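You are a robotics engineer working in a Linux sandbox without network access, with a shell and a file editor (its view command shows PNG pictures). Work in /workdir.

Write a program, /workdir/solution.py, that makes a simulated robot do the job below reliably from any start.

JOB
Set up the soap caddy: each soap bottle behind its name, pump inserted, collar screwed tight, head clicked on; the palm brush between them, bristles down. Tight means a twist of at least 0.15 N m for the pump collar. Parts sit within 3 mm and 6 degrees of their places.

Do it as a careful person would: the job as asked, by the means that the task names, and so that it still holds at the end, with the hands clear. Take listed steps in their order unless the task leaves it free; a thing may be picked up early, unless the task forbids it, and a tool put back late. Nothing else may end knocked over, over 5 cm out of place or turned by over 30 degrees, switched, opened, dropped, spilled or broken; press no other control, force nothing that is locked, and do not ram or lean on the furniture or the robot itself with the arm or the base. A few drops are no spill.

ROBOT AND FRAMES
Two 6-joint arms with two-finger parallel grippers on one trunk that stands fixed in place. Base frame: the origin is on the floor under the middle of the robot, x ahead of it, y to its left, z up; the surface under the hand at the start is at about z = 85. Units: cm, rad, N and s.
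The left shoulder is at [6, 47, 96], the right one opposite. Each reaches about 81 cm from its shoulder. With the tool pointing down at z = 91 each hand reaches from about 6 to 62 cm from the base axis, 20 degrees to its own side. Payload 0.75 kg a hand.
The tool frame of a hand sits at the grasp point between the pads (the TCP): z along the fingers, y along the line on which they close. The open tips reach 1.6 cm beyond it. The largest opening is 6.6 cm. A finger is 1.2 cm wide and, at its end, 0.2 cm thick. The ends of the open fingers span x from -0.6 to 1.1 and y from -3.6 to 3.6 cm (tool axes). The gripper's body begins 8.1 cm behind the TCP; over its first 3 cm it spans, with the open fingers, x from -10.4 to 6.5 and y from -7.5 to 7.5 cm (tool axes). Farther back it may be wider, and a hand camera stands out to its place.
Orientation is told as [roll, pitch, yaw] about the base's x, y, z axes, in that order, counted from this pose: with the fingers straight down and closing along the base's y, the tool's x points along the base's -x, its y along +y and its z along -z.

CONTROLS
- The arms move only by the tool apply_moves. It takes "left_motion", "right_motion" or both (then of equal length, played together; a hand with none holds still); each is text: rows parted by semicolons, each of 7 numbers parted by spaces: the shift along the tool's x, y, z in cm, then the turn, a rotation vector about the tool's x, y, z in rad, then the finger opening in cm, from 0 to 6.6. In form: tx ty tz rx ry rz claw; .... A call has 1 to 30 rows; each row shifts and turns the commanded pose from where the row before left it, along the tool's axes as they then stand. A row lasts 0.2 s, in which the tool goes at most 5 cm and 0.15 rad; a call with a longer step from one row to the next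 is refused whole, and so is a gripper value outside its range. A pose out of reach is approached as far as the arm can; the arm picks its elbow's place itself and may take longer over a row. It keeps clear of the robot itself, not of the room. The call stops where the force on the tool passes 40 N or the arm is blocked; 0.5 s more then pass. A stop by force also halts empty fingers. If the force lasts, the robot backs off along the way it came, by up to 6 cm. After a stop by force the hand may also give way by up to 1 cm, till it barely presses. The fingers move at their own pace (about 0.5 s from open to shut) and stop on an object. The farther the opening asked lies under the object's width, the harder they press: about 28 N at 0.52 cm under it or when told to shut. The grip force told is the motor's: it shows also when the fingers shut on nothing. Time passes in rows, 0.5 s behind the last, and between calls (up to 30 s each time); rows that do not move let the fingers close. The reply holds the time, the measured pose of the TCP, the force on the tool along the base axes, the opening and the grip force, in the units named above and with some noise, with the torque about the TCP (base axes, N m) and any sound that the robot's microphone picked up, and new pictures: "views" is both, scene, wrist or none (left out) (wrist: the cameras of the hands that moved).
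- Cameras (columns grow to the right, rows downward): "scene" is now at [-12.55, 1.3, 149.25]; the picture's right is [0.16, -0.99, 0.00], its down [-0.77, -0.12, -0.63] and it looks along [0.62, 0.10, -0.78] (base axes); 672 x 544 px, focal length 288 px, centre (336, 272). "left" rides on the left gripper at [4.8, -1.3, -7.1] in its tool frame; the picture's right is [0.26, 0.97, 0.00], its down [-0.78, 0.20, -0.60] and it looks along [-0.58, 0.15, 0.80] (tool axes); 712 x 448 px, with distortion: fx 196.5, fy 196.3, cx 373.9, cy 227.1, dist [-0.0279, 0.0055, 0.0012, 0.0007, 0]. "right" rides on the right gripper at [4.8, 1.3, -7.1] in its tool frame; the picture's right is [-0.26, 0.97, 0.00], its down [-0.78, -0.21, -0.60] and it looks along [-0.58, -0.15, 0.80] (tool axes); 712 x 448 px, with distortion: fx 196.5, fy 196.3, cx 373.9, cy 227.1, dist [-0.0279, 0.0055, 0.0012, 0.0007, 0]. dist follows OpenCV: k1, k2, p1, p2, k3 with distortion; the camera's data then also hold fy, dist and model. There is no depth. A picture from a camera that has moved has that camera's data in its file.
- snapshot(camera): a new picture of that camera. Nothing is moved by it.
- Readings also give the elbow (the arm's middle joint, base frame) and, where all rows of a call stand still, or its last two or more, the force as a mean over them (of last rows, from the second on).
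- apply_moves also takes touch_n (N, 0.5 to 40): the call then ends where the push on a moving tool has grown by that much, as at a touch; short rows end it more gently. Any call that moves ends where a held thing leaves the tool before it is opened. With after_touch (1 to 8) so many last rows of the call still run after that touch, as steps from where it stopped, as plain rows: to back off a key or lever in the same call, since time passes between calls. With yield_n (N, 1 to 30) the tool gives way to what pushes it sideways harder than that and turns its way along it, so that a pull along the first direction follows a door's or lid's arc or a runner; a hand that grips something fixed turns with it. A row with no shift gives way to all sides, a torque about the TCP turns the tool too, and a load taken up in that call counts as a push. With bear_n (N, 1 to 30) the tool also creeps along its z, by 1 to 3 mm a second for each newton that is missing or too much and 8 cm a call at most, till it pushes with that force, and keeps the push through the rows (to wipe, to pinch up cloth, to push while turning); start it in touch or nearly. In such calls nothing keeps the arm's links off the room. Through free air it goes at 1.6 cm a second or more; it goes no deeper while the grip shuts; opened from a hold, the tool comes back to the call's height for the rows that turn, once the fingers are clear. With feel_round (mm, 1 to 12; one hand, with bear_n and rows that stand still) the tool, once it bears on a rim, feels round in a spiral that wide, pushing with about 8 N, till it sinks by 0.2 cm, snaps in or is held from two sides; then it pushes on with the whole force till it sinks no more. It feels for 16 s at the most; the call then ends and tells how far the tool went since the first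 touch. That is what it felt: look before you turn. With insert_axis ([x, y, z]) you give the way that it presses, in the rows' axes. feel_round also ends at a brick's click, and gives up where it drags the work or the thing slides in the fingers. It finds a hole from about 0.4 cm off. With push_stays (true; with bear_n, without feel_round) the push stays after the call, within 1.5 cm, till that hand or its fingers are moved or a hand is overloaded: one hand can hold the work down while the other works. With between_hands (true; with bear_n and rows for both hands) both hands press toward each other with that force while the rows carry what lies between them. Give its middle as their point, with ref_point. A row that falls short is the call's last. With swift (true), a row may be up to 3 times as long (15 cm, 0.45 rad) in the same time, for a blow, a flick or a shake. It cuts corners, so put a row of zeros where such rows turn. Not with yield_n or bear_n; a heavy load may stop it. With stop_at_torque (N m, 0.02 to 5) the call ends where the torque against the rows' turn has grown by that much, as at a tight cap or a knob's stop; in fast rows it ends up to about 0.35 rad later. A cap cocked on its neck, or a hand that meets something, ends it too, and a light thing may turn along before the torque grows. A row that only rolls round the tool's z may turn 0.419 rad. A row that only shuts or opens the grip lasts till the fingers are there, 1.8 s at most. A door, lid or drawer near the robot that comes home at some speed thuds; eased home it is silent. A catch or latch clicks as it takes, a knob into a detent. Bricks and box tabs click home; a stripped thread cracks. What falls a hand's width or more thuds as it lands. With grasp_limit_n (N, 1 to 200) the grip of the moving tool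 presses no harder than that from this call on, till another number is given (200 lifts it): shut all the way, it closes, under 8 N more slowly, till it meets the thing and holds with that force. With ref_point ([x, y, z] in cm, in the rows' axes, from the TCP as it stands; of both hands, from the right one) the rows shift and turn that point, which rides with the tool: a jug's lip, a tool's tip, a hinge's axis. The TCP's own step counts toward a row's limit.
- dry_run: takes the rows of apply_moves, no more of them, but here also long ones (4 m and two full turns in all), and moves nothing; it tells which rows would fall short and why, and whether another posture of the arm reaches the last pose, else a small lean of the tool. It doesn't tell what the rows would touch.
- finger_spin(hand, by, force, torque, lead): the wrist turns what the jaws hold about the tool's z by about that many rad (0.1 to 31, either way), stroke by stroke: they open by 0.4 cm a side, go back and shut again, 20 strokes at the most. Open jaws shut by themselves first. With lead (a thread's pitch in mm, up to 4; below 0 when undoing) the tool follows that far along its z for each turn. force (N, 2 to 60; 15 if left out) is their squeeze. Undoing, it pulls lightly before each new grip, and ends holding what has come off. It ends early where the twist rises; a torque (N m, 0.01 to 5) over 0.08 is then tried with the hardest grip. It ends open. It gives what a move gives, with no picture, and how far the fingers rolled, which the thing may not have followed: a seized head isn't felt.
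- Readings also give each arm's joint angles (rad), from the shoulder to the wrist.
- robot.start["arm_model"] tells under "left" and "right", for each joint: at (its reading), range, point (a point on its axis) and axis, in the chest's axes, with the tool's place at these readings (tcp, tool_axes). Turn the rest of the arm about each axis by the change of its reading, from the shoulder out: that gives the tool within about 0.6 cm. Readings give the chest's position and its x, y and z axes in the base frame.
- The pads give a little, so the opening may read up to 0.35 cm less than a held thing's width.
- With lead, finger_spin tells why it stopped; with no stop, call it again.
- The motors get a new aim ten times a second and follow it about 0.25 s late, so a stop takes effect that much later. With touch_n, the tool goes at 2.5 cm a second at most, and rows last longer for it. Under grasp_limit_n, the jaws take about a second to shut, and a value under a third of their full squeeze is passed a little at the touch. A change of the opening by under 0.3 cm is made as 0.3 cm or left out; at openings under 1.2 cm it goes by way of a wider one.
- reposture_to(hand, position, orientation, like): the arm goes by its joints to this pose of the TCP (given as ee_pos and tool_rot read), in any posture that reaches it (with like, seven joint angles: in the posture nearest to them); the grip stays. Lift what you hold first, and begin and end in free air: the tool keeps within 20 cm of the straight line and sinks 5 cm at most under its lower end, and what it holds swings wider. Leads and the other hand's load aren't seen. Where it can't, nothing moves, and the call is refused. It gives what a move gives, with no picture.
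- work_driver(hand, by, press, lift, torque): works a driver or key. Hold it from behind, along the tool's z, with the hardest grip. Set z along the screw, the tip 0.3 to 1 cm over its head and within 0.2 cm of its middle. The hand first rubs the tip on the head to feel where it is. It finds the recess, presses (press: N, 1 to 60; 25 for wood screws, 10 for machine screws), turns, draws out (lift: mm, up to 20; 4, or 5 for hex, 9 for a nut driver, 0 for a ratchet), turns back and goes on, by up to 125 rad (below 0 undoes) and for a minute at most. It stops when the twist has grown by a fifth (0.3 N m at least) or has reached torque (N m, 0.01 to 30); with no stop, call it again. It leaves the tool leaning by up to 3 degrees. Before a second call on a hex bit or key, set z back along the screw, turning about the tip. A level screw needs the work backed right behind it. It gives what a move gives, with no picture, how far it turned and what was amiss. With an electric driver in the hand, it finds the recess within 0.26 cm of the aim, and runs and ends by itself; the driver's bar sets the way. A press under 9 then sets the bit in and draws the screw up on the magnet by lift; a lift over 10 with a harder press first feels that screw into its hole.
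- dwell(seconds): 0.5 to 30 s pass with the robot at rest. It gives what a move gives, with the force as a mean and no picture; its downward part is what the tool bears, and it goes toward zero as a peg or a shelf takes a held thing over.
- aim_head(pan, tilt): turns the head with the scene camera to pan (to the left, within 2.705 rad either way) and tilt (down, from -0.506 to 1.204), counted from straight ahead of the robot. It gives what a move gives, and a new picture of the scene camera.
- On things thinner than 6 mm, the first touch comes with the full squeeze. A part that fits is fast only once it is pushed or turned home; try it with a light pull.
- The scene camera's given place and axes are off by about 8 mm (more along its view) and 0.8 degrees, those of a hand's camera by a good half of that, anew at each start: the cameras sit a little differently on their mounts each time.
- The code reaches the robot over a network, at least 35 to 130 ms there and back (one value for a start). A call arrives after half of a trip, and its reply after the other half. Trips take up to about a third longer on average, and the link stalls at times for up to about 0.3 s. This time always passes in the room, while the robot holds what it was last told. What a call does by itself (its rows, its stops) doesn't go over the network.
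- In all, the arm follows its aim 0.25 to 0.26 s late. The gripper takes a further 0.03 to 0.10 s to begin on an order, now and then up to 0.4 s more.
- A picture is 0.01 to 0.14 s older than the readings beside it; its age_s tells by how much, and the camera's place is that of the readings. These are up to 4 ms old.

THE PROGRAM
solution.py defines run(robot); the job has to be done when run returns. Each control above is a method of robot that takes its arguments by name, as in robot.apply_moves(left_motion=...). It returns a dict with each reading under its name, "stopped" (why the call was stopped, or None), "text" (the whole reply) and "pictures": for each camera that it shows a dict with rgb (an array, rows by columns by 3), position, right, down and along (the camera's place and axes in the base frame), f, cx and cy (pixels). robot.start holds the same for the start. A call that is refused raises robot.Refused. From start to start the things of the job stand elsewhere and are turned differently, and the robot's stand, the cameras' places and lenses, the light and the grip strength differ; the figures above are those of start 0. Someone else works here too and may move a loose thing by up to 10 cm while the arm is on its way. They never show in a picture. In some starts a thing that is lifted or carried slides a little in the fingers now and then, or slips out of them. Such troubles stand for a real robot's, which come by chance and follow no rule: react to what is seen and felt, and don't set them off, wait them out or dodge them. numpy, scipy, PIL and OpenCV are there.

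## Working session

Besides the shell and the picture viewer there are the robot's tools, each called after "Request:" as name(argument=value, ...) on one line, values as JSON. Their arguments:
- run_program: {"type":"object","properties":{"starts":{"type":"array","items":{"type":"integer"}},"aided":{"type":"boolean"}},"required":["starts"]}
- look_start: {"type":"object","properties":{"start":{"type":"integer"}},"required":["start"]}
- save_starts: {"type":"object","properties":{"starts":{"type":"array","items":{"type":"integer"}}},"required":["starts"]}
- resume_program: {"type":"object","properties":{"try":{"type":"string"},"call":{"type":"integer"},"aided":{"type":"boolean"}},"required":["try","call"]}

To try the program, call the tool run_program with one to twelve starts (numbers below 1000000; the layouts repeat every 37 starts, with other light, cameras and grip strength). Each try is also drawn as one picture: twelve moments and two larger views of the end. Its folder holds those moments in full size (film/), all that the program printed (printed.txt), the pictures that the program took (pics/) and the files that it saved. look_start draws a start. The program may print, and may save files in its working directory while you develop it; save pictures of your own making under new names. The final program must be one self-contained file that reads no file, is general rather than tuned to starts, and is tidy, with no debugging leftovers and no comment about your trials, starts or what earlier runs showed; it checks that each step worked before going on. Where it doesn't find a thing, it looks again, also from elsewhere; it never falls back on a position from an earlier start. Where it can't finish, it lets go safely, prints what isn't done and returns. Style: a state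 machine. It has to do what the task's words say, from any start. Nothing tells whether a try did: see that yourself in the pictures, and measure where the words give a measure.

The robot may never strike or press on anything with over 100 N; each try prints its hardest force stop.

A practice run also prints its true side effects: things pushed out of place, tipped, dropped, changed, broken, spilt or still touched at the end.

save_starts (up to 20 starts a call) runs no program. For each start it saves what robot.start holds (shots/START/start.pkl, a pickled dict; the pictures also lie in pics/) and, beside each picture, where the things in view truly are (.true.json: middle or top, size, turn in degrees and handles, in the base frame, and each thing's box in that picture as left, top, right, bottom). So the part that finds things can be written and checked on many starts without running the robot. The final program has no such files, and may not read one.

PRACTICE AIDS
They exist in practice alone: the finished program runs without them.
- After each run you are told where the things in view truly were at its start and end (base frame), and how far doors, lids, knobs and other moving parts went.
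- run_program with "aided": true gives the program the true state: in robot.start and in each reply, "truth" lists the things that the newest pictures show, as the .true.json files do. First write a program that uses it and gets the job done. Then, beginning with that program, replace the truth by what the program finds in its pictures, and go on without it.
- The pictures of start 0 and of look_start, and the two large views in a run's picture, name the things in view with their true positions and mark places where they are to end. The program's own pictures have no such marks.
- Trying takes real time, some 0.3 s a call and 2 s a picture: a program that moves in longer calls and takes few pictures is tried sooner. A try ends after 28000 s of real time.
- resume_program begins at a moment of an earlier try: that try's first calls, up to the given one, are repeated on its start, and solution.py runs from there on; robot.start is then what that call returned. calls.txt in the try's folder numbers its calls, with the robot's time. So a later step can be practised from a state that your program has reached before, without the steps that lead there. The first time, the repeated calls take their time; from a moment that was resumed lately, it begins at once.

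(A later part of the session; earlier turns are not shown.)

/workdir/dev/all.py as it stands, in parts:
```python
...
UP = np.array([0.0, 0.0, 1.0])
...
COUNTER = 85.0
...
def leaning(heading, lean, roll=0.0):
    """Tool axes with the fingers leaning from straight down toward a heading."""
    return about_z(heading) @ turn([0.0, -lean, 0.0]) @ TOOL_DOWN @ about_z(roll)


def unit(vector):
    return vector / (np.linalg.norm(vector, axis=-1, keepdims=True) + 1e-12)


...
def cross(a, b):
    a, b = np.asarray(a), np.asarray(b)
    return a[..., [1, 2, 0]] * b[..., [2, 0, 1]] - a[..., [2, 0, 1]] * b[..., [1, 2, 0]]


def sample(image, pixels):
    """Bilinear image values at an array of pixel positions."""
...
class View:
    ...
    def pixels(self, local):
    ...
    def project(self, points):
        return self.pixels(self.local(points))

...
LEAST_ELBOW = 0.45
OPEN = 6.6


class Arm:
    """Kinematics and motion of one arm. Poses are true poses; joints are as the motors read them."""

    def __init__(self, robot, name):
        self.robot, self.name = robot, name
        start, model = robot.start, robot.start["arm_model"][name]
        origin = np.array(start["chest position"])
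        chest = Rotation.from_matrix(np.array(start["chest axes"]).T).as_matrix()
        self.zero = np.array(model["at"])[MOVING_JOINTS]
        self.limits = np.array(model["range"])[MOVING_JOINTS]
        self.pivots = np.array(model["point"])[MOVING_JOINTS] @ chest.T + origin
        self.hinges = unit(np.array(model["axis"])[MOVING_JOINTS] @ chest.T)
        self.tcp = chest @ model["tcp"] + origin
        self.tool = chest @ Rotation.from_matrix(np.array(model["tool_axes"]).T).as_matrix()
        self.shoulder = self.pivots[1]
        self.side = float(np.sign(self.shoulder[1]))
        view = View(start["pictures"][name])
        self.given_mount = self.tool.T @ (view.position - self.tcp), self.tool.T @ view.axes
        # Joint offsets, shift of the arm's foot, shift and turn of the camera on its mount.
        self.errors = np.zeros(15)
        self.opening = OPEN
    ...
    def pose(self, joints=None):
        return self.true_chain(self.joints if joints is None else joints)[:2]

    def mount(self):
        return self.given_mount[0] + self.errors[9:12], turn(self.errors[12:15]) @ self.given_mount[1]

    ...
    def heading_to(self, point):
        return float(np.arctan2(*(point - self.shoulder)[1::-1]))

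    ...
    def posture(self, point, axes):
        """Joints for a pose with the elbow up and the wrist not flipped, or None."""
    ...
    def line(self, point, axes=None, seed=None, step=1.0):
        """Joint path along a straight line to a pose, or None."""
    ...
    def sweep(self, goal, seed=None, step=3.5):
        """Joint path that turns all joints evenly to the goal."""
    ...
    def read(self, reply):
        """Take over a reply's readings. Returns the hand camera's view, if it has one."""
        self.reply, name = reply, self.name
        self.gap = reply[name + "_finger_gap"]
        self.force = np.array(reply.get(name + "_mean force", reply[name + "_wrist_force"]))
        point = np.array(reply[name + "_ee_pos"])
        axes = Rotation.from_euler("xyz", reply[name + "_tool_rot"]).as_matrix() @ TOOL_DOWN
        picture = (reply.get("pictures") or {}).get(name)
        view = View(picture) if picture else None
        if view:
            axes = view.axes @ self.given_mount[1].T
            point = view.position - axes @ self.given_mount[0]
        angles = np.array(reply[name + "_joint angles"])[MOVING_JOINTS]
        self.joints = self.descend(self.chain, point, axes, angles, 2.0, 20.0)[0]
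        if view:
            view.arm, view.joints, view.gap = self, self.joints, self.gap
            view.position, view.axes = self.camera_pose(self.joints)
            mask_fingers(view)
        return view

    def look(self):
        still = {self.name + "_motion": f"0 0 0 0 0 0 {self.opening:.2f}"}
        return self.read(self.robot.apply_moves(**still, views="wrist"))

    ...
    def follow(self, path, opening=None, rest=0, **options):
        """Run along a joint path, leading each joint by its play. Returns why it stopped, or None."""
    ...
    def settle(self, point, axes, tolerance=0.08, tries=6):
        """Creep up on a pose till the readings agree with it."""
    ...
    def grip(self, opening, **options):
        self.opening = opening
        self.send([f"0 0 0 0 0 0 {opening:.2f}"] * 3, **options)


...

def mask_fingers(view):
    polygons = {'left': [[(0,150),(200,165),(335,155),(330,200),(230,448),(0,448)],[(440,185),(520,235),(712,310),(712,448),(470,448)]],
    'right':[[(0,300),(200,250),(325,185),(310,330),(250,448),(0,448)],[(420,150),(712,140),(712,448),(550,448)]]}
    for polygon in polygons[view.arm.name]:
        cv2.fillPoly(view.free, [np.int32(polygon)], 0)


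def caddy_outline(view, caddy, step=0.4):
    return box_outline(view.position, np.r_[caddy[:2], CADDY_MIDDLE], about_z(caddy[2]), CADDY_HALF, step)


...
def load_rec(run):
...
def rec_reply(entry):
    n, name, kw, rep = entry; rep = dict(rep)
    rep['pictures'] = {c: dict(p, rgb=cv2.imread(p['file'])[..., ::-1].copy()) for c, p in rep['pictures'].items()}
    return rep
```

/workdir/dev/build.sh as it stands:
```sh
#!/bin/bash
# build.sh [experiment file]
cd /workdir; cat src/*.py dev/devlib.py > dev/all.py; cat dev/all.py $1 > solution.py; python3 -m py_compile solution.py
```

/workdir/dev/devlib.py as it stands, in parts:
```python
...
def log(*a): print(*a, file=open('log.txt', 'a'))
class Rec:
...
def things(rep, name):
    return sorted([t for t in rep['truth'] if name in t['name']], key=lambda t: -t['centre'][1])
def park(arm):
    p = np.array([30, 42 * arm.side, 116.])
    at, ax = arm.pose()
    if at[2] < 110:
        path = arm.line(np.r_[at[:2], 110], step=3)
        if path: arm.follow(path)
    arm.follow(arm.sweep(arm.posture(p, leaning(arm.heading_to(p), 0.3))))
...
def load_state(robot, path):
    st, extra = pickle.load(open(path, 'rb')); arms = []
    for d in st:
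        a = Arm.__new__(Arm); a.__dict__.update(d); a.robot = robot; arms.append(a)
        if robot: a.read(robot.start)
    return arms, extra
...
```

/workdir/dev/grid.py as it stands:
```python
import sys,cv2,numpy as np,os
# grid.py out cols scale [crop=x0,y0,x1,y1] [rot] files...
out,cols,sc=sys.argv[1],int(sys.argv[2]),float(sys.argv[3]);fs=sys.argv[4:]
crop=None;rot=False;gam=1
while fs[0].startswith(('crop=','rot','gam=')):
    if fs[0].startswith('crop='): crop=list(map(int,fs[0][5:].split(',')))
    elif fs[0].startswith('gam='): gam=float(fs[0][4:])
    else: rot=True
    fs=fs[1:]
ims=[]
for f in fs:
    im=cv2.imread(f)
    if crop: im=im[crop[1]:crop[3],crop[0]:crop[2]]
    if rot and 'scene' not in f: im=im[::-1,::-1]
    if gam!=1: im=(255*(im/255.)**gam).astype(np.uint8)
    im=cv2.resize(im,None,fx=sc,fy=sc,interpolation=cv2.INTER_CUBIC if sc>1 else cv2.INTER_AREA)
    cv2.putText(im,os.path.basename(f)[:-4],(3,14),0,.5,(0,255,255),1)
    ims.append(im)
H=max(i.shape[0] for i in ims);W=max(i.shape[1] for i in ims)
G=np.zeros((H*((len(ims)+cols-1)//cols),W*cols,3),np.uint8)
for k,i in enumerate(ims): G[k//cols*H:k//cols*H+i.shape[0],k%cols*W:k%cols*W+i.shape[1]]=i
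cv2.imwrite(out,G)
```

View /workdir/dev/g.png

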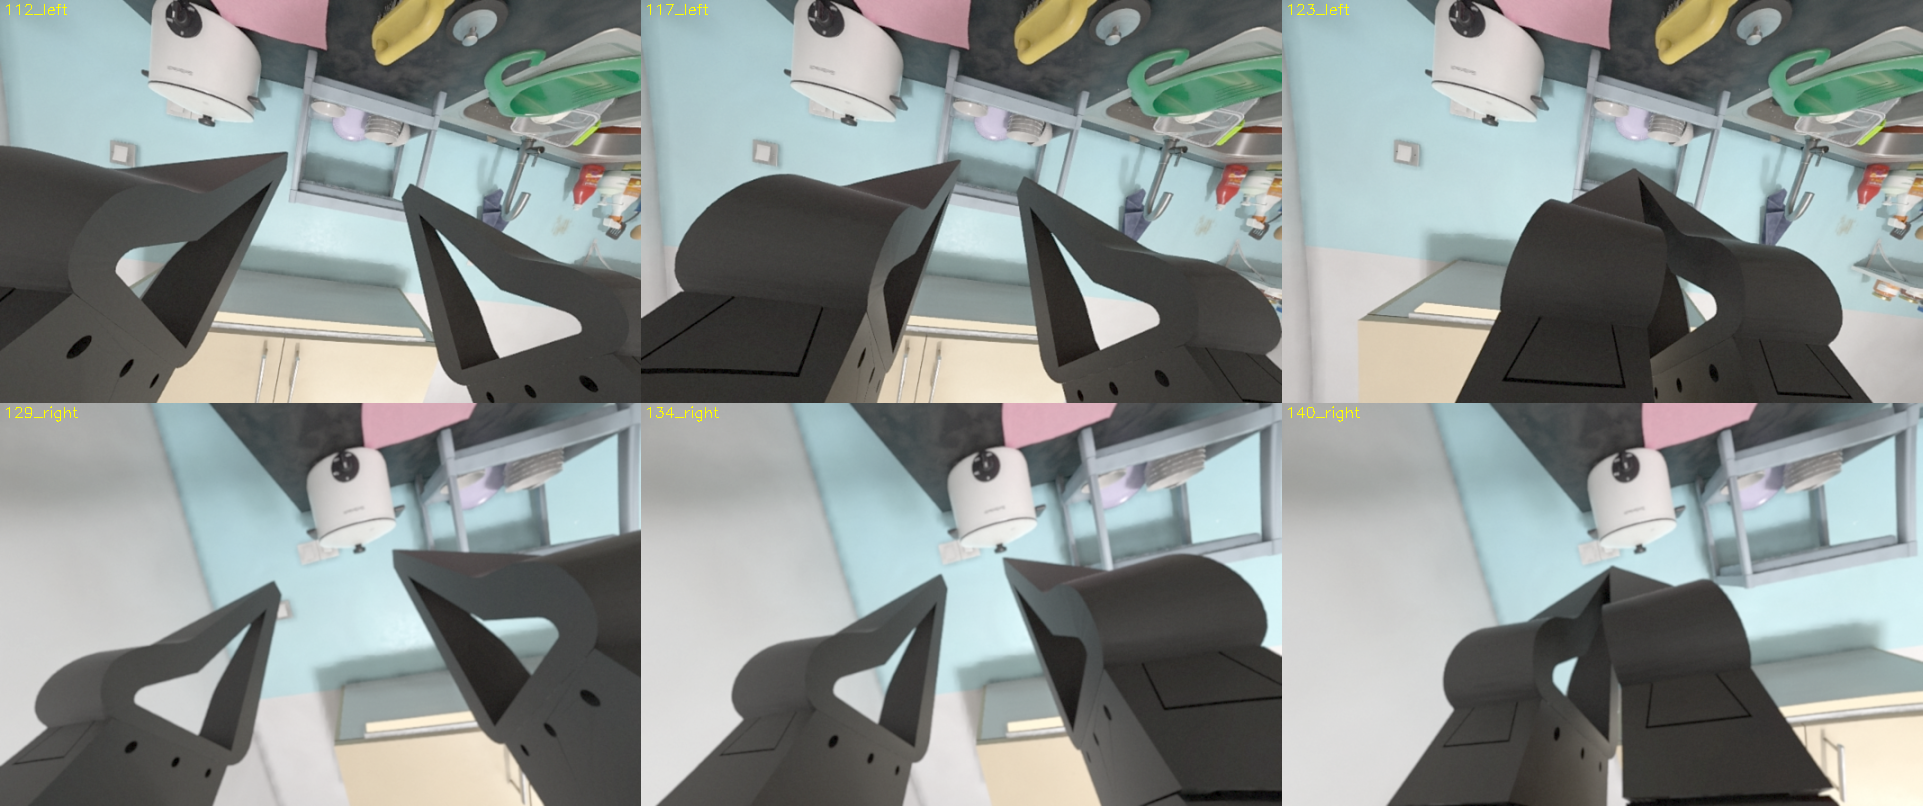

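```bash
cd /workdir && cat > dev/e2.py <<'E'
def aim_camera(a, target, dist, tries=3000, lean=(0.3, 1.4), seed=0):
    rnd = np.random.default_rng(seed)
    off, rot = a.mount()
    return off, rot
def run(robot):
    robot = Rec(robot)
    (L, R), caddy = load_state(robot, '/workdir/runs/009_start1/state.pkl')
    log(L.pose()[0], R.pose()[0])
    park(L); park(R)
    R.follow(R.sweep(R.posture(np.array([33, -10, 118.]), leaning(1.2, 1.45))), rest=2)
    L.grip(3.4)
    for roll in (0, np.pi / 2, -np.pi / 2, np.pi / 4):
        q = L.posture(np.array([37, 8, 104.]), leaning(-0.37, 0, roll))
        if q is None: log('none', roll); continue
        L.follow(L.sweep(q), rest=2)
        R.look(); log('side', robot.n)
    park(R)
    L.grip(6.6)
    rnd = np.random.default_rng(1)
    for k in range(8):
        p = np.array([45, 12, 112.]) + rnd.uniform(-4, 4, 3); ax = leaning(L.heading_to(p) + rnd.uniform(-.4, .4), rnd.uniform(.5, .9))
        L.follow(L.sweep(L.posture(p + [0, 0, 4], ax)))
        L.follow(L.line(p, ax), rest=1)
        errs = [L.pose()[0] - p]
        for i in range(5):
            L.settle(p, ax, 0.0, 1); errs.append(L.pose()[0] - p)
        L.look(); errs.append(L.pose()[0] - p)
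        log(' | '.join('%5.1f %5.1f %5.1f' % tuple(10 * e) for e in errs))
E
dev/build.sh dev/e2.py
```

```text
(no output)
```

Request:
resume_program(try="009_start1", call=116, aided=true)

```text
start 1: the program crashed; ended at 290 s after 71 calls; force stops 0; side effects: none; picture: runs/010_start1/film.png
truly, at the start (base frame, cm): soap caddy middle [43.2, 7.5, 86.5], turned -87.0 degrees; dish soap bottle middle [32.6, 29.3, 90.8], turned -65.0 degrees; pump insert middle [43.7, -14.6, 91.9], turned -74.0 degrees; hand soap bottle middle [42.7, 28.0, 90.8], turned 165.0 degrees; pump insert middle [45.2, -20.0, 91.9], turned -74.0 degrees; palm brush middle [31.7, -11.2, 88.7], turned -87.0 degrees; pump collar middle [34.9, 12.5, 85.9], turned 97.0 degrees; pump head middle [31.8, 7.5, 86.1], turned -93.0 degrees; pump collar middle [32.7, 17.9, 85.9], turned -94.0 degrees; pump head middle [31.8, 1.6, 86.1], turned -60.0 degrees; pump stand middle [44.4, -17.3, 89.7], turned -74.0 degrees; scrubbing brush middle [60.7, 28.1, 89.2], turned -20.0 degrees
truly, at the end (base frame, cm): soap caddy middle [43.2, 7.5, 86.5], turned -87.0 degrees; dish soap bottle middle [32.6, 29.3, 90.8], turned -65.0 degrees; pump insert middle [43.7, -14.6, 91.9], turned -74.0 degrees; hand soap bottle middle [42.7, 28.0, 90.8], turned 165.0 degrees; pump insert middle [45.2, -20.0, 91.9], turned -74.0 degrees; palm brush middle [31.7, -11.2, 88.7], turned -87.0 degrees; pump collar middle [34.9, 12.5, 85.9], turned 97.0 degrees; pump head middle [31.8, 7.5, 86.1], turned -93.0 degrees; pump collar middle [32.7, 17.9, 85.9], turned -94.0 degrees; pump head middle [31.8, 1.6, 86.1], turned -60.0 degrees; scrubbing brush middle [60.7, 28.1, 89.2],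 turned -20.0 degrees; dish cloth middle [66.2, 1.8, 85.3], its own corners [[52.5, 14.0, 85.5], [53.8, -10.9, 85.3], [78.8, -10.0, 85.5], [77.7, 15.0, 85.4]], 100% lying open; pump stand middle [44.4, -17.3, 89.7], turned -74.0 degrees; sink stopper middle [59.0, 40.0, 86.9], turned -90.0 degrees; rice cooker heat dial middle [73.3, -16.0, 90.2], turned to 210.0 degrees (shut 210.0, open 0.0)
truly, parts that move: rice cooker heat dial turns from 210 (shut) to 0 (open) degrees: 210 at the start, 210 to 210 on the way, 210 at the end
Traceback (most recent call last):
  File "solution.py", line 589, in run
    L.follow(L.sweep(L.posture(p + [0, 0, 4], ax)))
             ~~~~~~~^^^^^^^^^^^^^^^^^^^^^^^^^^^^^^
  File "solution.py", line 256, in sweep
    poses = [self.pose(seed + share * (goal - seed)) for share in np.linspace(0, 1, 7)]
                                       ~~~~~^~~~~~
TypeError: unsupported operand type(s) for -: 'NoneType' and 'float'
```

```bash
cd /workdir && cat runs/010_start1/log.txt; ls runs/010_start1/pics | grep png; python3 dev/grid.py dev/g.png 2 1.3 rot gam=.55 $(ls runs/010_start1/pics/*_right.png | tail -4)
```

```text
[ 29.797  42.035 116.395] [ 29.634 -42.553 115.897]
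side 6
side 8
side 11
side 13
  0.0   0.9   1.2 |   0.4   0.1  -1.9 |   0.3   1.9  -4.1 |   0.6  -0.1   1.5 |  -0.0  -0.3  -1.6 |  -1.0  -1.0  -0.9 |  -0.8  -0.8  -0.6
 -1.4   0.1   3.7 |   0.9  -0.6  -1.3 |   1.4   1.9  -0.9 |   0.9   0.7   2.1 |   0.6  -0.3   0.2 |  -0.9   0.1  -1.0 |  -0.9   0.1  -0.4
 -0.2  -0.0   4.0 |   2.0   1.3   0.3 |   1.6   1.0  -5.0 |   0.4  -0.1  -1.9 |  -0.1  -0.7   1.1 |  -1.7  -0.8   2.1 |  -1.5  -0.8   2.2
 -0.9   0.7   2.2 |   0.8   0.5  -6.3 |  -1.1   0.6  -2.4 |   0.2  -0.4   1.3 |   0.1  -0.9   1.7 |   0.5  -1.5   1.9 |   0.4  -1.4   2.5
 -0.7   1.7   0.3 |  -0.7   1.4  -2.8 |  -0.3   0.2   0.8 |  -0.5  -1.8   2.8 |  -0.4  -0.5  -1.1 |  -0.2   1.1   2.6 |   0.3   1.1   3.1
  2.1   0.8  -0.2 |  -1.0  -0.3  -2.6 |  -0.9  -1.3   0.0 |  -0.1  -0.0   0.8 |  -0.9  -0.5  -3.2 |   0.1  -0.6   2.3 |   0.1  -0.7   2.8
  0.2   0.9   3.2 |   0.4   0.8  -0.3 |   0.5   0.1  -1.1 |   1.5   0.8  -0.1 |  -0.9  -1.2   1.4 |   0.0   0.3  -2.0 |   0.3   0.2  -1.6
151_right.png
153_right.png
157_right.png
160_right.png
171_left.png
180_left.png
188_left.png
197_left.png
206_left.png
214_left.png
223_left.png
```

View /workdir/dev/g.png

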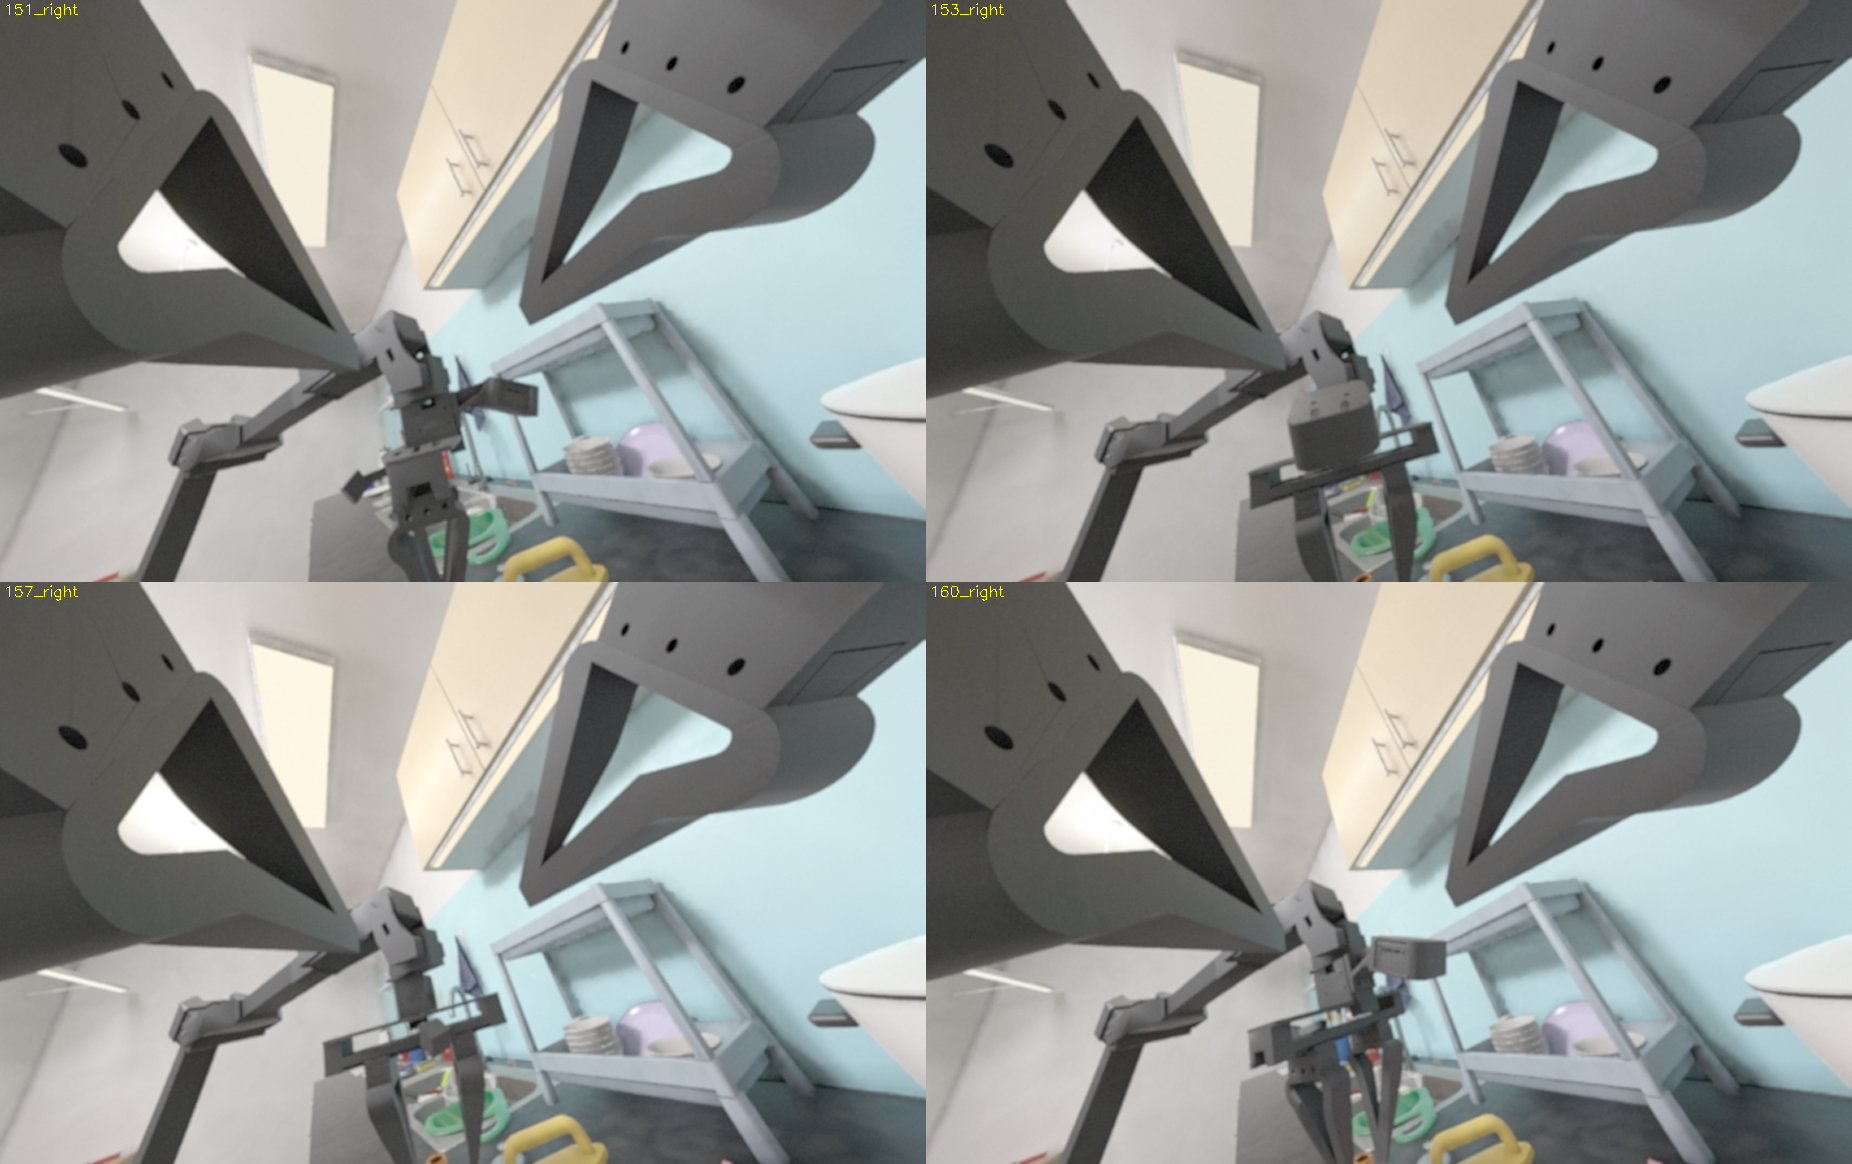

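```bash
cd /workdir/dev && cat > t10.py <<'E'
from all import *
(L,R),caddy=load_state(None,'../runs/009_start1/state.pkl')
r=load_rec('../runs/009_start1'); r2=load_rec('../runs/010_start1')
def rect(v,pt,ax,f,ur,vr,s=50):
    U,V=np.meshgrid(np.arange(*ur,1/s),np.arange(*vr,1/s))
    P=f(U,V)@ax.T+pt
    im=sample(v.rgb,v.project(P)); im=(255*(im/255.)**.5).astype(np.uint8)[...,::-1].copy()
    for u in range(int(np.ceil(ur[0])),int(ur[1])+1):
        x=int((u-ur[0])*s); cv2.line(im,(x,0),(x,2000),(0,255,255) if u==0 else (200,200,200),1); cv2.putText(im,str(u),(x+2,12),0,.4,(0,0,255),1)
    for u in range(int(np.ceil(vr[0])),int(vr[1])+1):
        x=int((u-vr[0])*s); cv2.line(im,(0,x),(2000,x),(0,255,255) if u==0 else (200,200,200),1); cv2.putText(im,str(u),(2,x-2),0,.4,(0,0,255),1)
    return im
ims=[]
for a,n,sg in((L,89,1),(R,104,-1)):
    v=a.read(rec_reply(r[n])); pt,ax=a.pose()
    ims.append(rect(v,pt,ax,lambda U,V:np.dstack([U,0*U+sg*a.gap/2,V]),(-4,4),(-10,3)))
    print(a.mount()[0],a.given_mount[0])
for n,f in((6,lambda U,V:np.dstack([U,0*U,V])),(11,lambda U,V:np.dstack([0*U,U,V]))):
    rep=rec_reply(r2[n]); v=R.read(rep); L.read(rep); pt,ax=L.pose(); print((v.position-pt)@ax)
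    ims.append(rect(v,pt,ax,f,(-12,12),(-23,3),25))
cv2.imwrite('g.png',np.hstack(ims))
E
python3 t10.py
```

```text
[ 4.483 -1.729 -6.9  ] [ 4.838 -1.24  -7.17 ]
[ 4.475  1.337 -7.45 ] [ 4.792  1.336 -7.134]
[ -1.385 -25.608 -11.408]
[ 26.014  -1.55  -10.17 ]
```

View /workdir/dev/g.png

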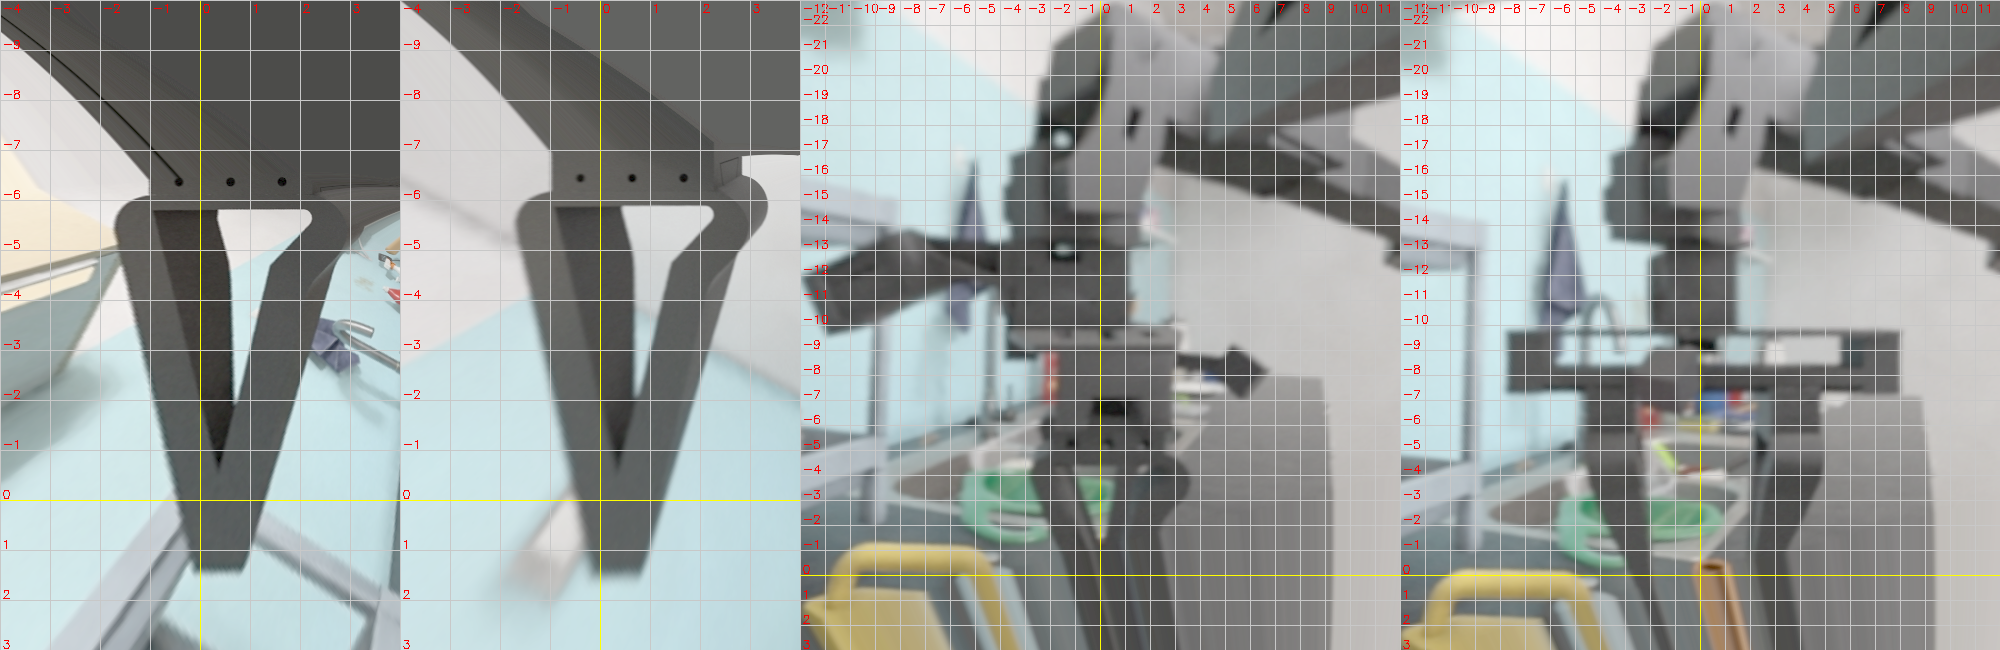

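```bash
cd /workdir/dev && cat > t11.py <<'E'
from all import *
# plane sweep on the far finger's inner face: photo-consistency between openings
(L,R),caddy=load_state(None,'../runs/009_start1/state.pkl')
r=load_rec('../runs/009_start1')
ims=[]
for a,ns in ((L,(89,91,93,95,97,99)),):
    vs=[]
    for n in ns:
        v=a.read(rec_reply(r[n])); v.position,v.axes=a.mount(); vs.append(v)
    s=40
    X,Z=np.meshgrid(np.arange(-4,4,1/s),np.arange(-9,3,1/s))
    for off in (0,.2,.4,.6):
        o=[]
        for v in (vs[0],vs[2],vs[4]):
            im=sample(v.rgb,v.project(np.dstack([X,0*X+v.gap/2+off,Z]))); o.append((255*(im[...,1]/255.)**.5).astype(np.uint8))
        im=np.dstack(o).copy()
        for u in range(-4,4): cv2.line(im,((u+4)*s,0),((u+4)*s,999),(0,255,255) if u==0 else (200,200,200))
        for u in range(-9,3): cv2.line(im,(0,(u+9)*s),(999,(u+9)*s),(0,255,255) if u==0 else (200,200,200))
        ims.append(im)
cv2.imwrite('g.png',np.hstack(ims))
E
python3 t11.py
```

```text
(no output)
```

View /workdir/dev/g.png

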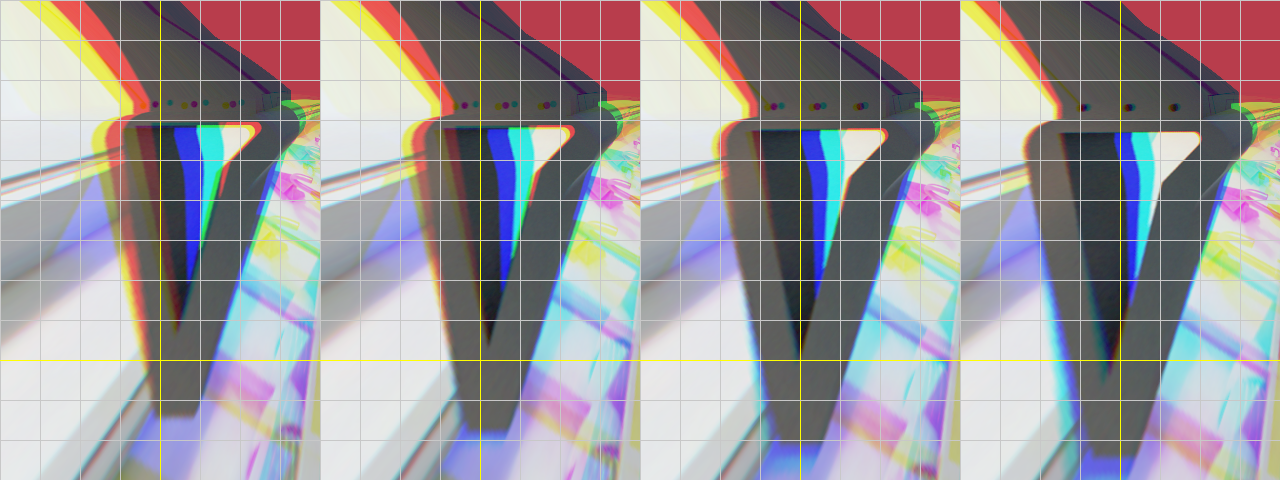

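```bash
cd /workdir && python3 - <<'E'
s=open('src/c_calib.py').read()
i=s.index('def mask_fingers'); j=s.index('def caddy_outline')
s=s[:i]+s[j:]
open('src/c_calib.py','w').write(s)
s=open('src/b_arm.py').read()
s=s.replace('''OPEN = 6.6

''','''OPEN = 6.6
# Cross sections of a finger: z, least and most x, and its inner and outer face beyond half the opening.
FINGER = np.array([[1.6, -0.35, 0.9, 0.0, 0.3], [-1.5, -1.3, 1.7, 0.2, 1.5], [-4.0, -2.1, 2.3, 0.4, 2.6],
                   [-5.2, -2.5, 3.0, 0.5, 2.9], [-6.0, -2.4, 2.7, 0.55, 2.9], [-8.1, -2.4, 2.5, 0.55, 2.9]])


def finger_corners(section, gap, side):
    z, least, most, inner, outer = section
    return np.array([[x, side * (gap / 2 + y), z] for x in (least, most) for y in (inner, outer)])


def mask_fingers(view, offset, rotation):
    """Strike the hand's own fingers from the usable part of its camera's picture."""
    hidden = np.zeros(view.free.shape, np.uint8)
    for side in (-1, 1):
        for near, far in zip(FINGER, FINGER[1:]):
            corners = np.vstack([finger_corners(near + share * (far - near), view.gap, side)
                                 for share in np.linspace(0, 1, 6)])
            local = (corners - offset) @ rotation
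            cv2.fillConvexPoly(hidden, cv2.convexHull(np.int32(view.pixels(local[local[:, 2] > 0.3]))), 1)
    view.free[cv2.dilate(hidden, np.ones((9, 9), np.uint8)) > 0] = 0

''').replace('mask_fingers(view)\n','mask_fingers(view, *self.mount())\n')
open('src/b_arm.py','w').write(s)
E
dev/build.sh; cd dev; cat > t12.py <<'E'
from all import *
ims=[]
for run in ('../runs/009_start1','../runs/009_start11'):
    (L,R),caddy=load_state(None,run+'/state.pkl')
    r=load_rec(run)
    for a in (L,R):
      es=[e for e in r if a.name in e[3]['pictures']][-6:]
      for e in (es[0],es[2],es[4]) if (a is L)==(run[-2]=='t') else ():
        v=a.read(rec_reply(e)); im=(255*(v.rgb/255.)**.6).astype(np.uint8)[...,::-1].copy()
        cs,_=cv2.findContours((v.free<.5).astype(np.uint8),cv2.RETR_LIST,cv2.CHAIN_APPROX_NONE); cv2.drawContours(im,cs,-1,(0,0,255),1)
        ims.append(cv2.resize(im,None,fx=.75,fy=.75,interpolation=cv2.INTER_AREA))
cv2.imwrite('g.png',np.vstack([np.hstack(ims[:3]),np.hstack(ims[3:])]))
E
python3 t12.py
```

```text
(no output)
```

View /workdir/dev/g.png

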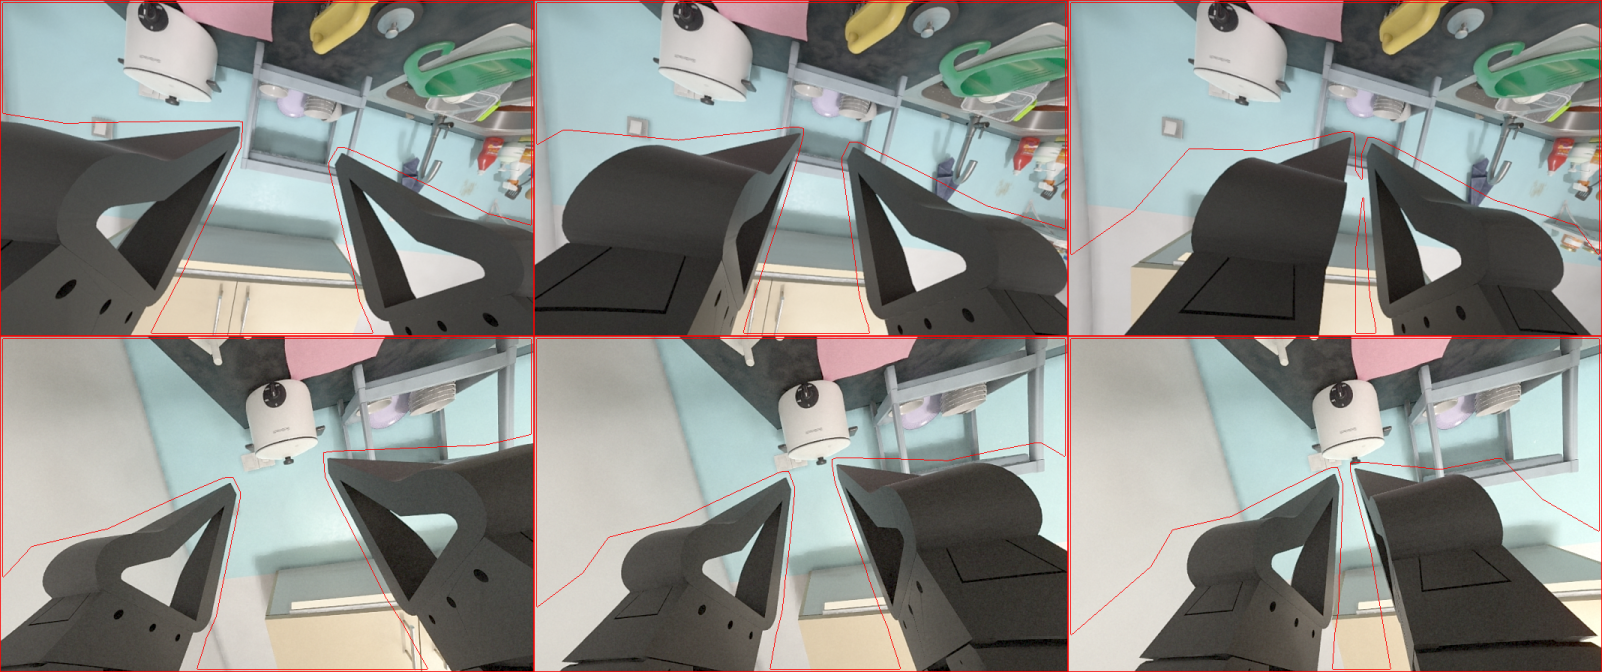

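```bash
cd /workdir && cat >> dev/devlib.py <<'E'
def view_posture(a, target, dist, elev, heading=None, clear=6.0, n=1500, up=(-0.75, -0.3)):
    """a posture whose camera looks at target from about dist, elevation elev"""
    rnd = np.random.default_rng(0); off, rot = a.mount(); best = None
    for _ in range(n):
        h = a.heading_to(target) + rnd.uniform(-.8, .8) if heading is None else heading + rnd.uniform(-.1, .1)
        cam = target + dist * np.array([-np.cos(h) * np.cos(elev), -np.sin(h) * np.cos(elev), np.sin(elev)])
        ax = leaning(h + rnd.uniform(-.6, .6), rnd.uniform(0, 2.0), rnd.uniform(-.3, .3))
        x, y, z = (target - cam) @ ax @ rot
        if z < 0 or abs(x) > .4 * z or not up[0] * z < y < up[1] * z: continue
        p = cam - ax @ off
        if (np.array([[6.5, 0, -7], [0, 0, 1.6], [3, 7.5, -8], [3, -7.5, -8]]) @ ax.T + p)[:, 2].min() < COUNTER + clear: continue
        q = a.posture(p, ax)
        if q is not None: return q
def go(a, p, ax, high=112, **kw):
    at = a.pose()[0]
    if at[2] < high - 1: a.follow(a.line(np.r_[at[:2], high], step=3))
    a.follow(a.sweep(a.posture(np.r_[p[:2], max(high, p[2])], ax)))
    if p[2] < high: a.follow(a.line(p, ax, step=2), rest=1, **kw)
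def tr(t): return {k: v for k, v in t.items() if k not in ('box', 'name')}
E
cat > dev/e3.py <<'E'
def run(robot):
    robot = Rec(robot)
    (L, R), caddy = load_state(robot, '/workdir/runs/009_start1/state.pkl')
    park(L); park(R); L.grip(6.6); R.grip(6.6)
    rep = robot.snapshot(camera='scene')
    for t in rep['truth']: log(t)
    for a, name, k, dz, dist, elev, hd in ((L, 'dish soap', 0, 3, 13, 0.25, None), (L, 'collar', 0, 0, 9, 0.9, -0.9), (R, 'insert', 0, 2, 12, .2, .3), (R, 'insert', 0, 4, 9, 1.0, .3), (R, 'palm', 0, 1, 11, .5, None), (R, 'head', 1, 0, 9, .8, 1.2)):
        c = np.array(things(rep, name)[k]['centre']) + [0, 0, dz]
        q = view_posture(a, c, dist, elev, hd, clear=3)
        if q is None: log('none', name); continue
        p, ax = a.pose(q); go(a, p, ax); a.look(); log(name, robot.n)
        a.follow(a.line(np.r_[p[:2], 112], step=3))
        if name == 'collar': park(L)
    park(R)
E
dev/build.sh dev/e3.py
```

```text
(no output)
```

Request:
resume_program(try="009_start1", call=116, aided=true)

```text
start 1: the program ran to its end; ended at 248 s after 31 calls; force stops 0; side effects: none; picture: runs/011_start1/film.png
truly, at the start (base frame, cm): soap caddy middle [43.2, 7.5, 86.5], turned -87.0 degrees; dish soap bottle middle [32.6, 29.3, 90.8], turned -65.0 degrees; pump insert middle [43.7, -14.6, 91.9], turned -74.0 degrees; hand soap bottle middle [42.7, 28.0, 90.8], turned 165.0 degrees; pump insert middle [45.2, -20.0, 91.9], turned -74.0 degrees; palm brush middle [31.7, -11.2, 88.7], turned -87.0 degrees; pump collar middle [34.9, 12.5, 85.9], turned 97.0 degrees; pump head middle [31.8, 7.5, 86.1], turned -93.0 degrees; pump collar middle [32.7, 17.9, 85.9], turned -94.0 degrees; pump head middle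 [31.8, 1.6, 86.1], turned -60.0 degrees; pump stand middle [44.4, -17.3, 89.7], turned -74.0 degrees; scrubbing brush middle [60.7, 28.1, 89.2], turned -20.0 degrees
truly, at the end (base frame, cm): soap caddy middle [43.2, 7.5, 86.5], turned -87.0 degrees; dish soap bottle middle [32.6, 29.3, 90.8], turned -65.0 degrees; pump insert middle [43.7, -14.6, 91.9], turned -74.0 degrees; hand soap bottle middle [42.7, 28.0, 90.8], turned 165.0 degrees; pump insert middle [45.2, -20.0, 91.9], turned -74.0 degrees; palm brush middle [31.7, -11.2, 88.7], turned -87.0 degrees; pump collar middle [34.9, 12.5, 85.9], turned 97.0 degrees; pump head middle [31.8, 7.5, 86.1], turned -93.0 degrees; pump collar middle [32.7, 17.9, 85.9], turned -94.0 degrees; pump head middle [31.8, 1.6, 86.1], turned -60.0 degrees; pump stand middle [44.4, -17.3, 89.7], turned -74.0 degrees; sink stopper middle [59.0, 40.0, 86.9], turned -90.0 degrees; scrubbing brush middle [60.7, 28.1, 89.2], turned -20.0 degrees
truly, parts that move: rice cooker heat dial turns from 210 (shut) to 0 (open) degrees: 210 at the start, 210 to 210 on the way, 210 at the end
```

```bash
cd /workdir && cut -c1-330 runs/011_start1/log.txt | grep -v -e cloth -e stopper -e dial; cd dev; cat > t13.py <<'E'
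from all import *
(L,R),caddy=load_state(None,'../runs/009_start1/state.pkl')
r=load_rec('../runs/011_start1')
def rect(v,c,ur,vr,s):
    d=unit((c-v.position)*[1,1,0]); side=cross(d,UP)
    U,V=np.meshgrid(np.arange(*ur,1/s),np.arange(vr[1],vr[0],-1/s))
    P=np.r_[c[:2],85]+U[...,None]*side+V[...,None]*UP
    px=v.project(P).astype(np.float32)
    im=cv2.remap(v.rgb,px[...,0],px[...,1],cv2.INTER_CUBIC); im=(255*(im/255.)**.7).astype(np.uint8)[...,::-1].copy()
    for u in range(int(np.ceil(ur[0])),int(ur[1])+1):
        x=int((u-ur[0])*s); cv2.line(im,(x,0),(x,20),(0,0,255),1); cv2.putText(im,str(u),(x+2,32),0,.4,(0,0,255),1)
        for w in range(int(np.ceil(vr[0])),int(vr[1])+1): cv2.circle(im,(x,int((vr[1]-w)*s)),1,(0,0,255),-1)
    for u in range(int(np.ceil(vr[0])),int(vr[1])+1):
        x=int((vr[1]-u)*s); cv2.putText(im,str(u),(2,x-2),0,.4,(0,0,255),1)
    return im
snap=[e for e in r if e[1]=='snapshot'][0][3]
es=[e for e in r if e[1]!='snapshot' and e[3]['pictures']]
ims=[]
for e,(a,name,k,w,h,s) in zip(es,((L,'dish soap',0,3.5,14,60),(L,'collar',0,2.5,7,120),(R,'insert',0,3,14,60),(R,'insert',0,3,14,60),(R,'palm',0,3,10.5,80),(R,'head',1,3,7,120))):
    v=a.read(rec_reply(e)); c=np.array(things(snap,name)[k]['centre']); print(name,v.position-c)
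    ims.append(rect(v,c,(-w,w),(-h/7,h-h/7+(1.5 if h==14 else 0)) if h!=14 else (-.5,13.5),s))
H=min(i.shape[0] for i in ims)
cv2.imwrite('g.png',np.hstack([ims[i][:H] for i in (0,2,3,4)])); cv2.imwrite('g2.png',np.hstack([ims[i][:H] for i in (1,5)]))
E
python3 t13.py
```

```text
{'name': 'soap caddy', 'centre': [43.2, 7.5, 86.5], 'size': [22.0, 7.0, 3.0], 'yaw': -87.0, 'tilt': 0, 'foot_top_z': [85.0, 88.0]}
{'name': 'dish soap bottle', 'centre': [32.6, 29.3, 90.8], 'size': [5.2, 5.2, 11.6], 'yaw': -65.0, 'tilt': 0, 'foot_top_z': [85.0, 96.6]}
{'name': 'pump insert', 'centre': [43.7, -14.6, 91.9], 'size': [2.5, 2.5, 12.1], 'yaw': -74.0, 'tilt': 0, 'foot_top_z': [85.9, 98.0]}
{'name': 'hand soap bottle', 'centre': [42.7, 28.0, 90.8], 'size': [5.2, 5.2, 11.6], 'yaw': 165.0, 'tilt': 0, 'foot_top_z': [85.0, 96.6]}
{'name': 'pump insert', 'centre': [45.2, -20.0, 91.9], 'size': [2.5, 2.5, 12.1], 'yaw': -74.0, 'tilt': 0, 'foot_top_z': [85.9, 98.0]}
{'name': 'palm brush', 'centre': [31.7, -11.2, 88.7], 'size': [4.4, 4.4, 7.4], 'yaw': -87.0, 'tilt': 0, 'foot_top_z': [85.0, 92.4]}
{'name': 'pump collar', 'centre': [34.9, 12.5, 85.9], 'size': [3.4, 3.4, 1.8], 'yaw': 97.0, 'tilt': 0, 'foot_top_z': [85.0, 86.8]}
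{'name': 'pump head', 'centre': [31.8, 7.5, 86.1], 'size': [2.4, 4.8, 2.2], 'yaw': -93.0, 'tilt': 0, 'foot_top_z': [85.0, 87.2]}
{'name': 'pump collar', 'centre': [32.7, 17.9, 85.9], 'size': [3.4, 3.4, 1.8], 'yaw': -94.0, 'tilt': 0, 'foot_top_z': [85.0, 86.8]}
{'name': 'pump head', 'centre': [31.8, 1.6, 86.1], 'size': [2.4, 4.8, 2.2], 'yaw': -60.0, 'tilt': 0, 'foot_top_z': [85.0, 87.2]}
{'name': 'pump stand', 'centre': [44.4, -17.3, 89.7], 'size': [11.0, 6.0, 9.4], 'yaw': -74.0, 'tilt': 0, 'foot_top_z': [85.0, 94.4]}
{'name': 'scrubbing brush', 'centre': [60.7, 28.1, 89.2], 'size': [16.3, 6.3, 8.4], 'yaw': -20.0, 'tilt': 0, 'foot_top_z': [85.0, 93.4], 'handles': [[59.8, 28.4, 92.5]]}
dish soap 8
collar 12
insert 17
insert 21
palm 25
head 29
dish soap [-4.878 11.181  6.149]
collar [-3.53   3.875  7.122]
insert [-11.099  -3.759   4.152]
insert [-4.164 -1.275 11.608]
palm [-8.677 -3.441  5.969]
head [-1.608 -5.754  6.166]
```

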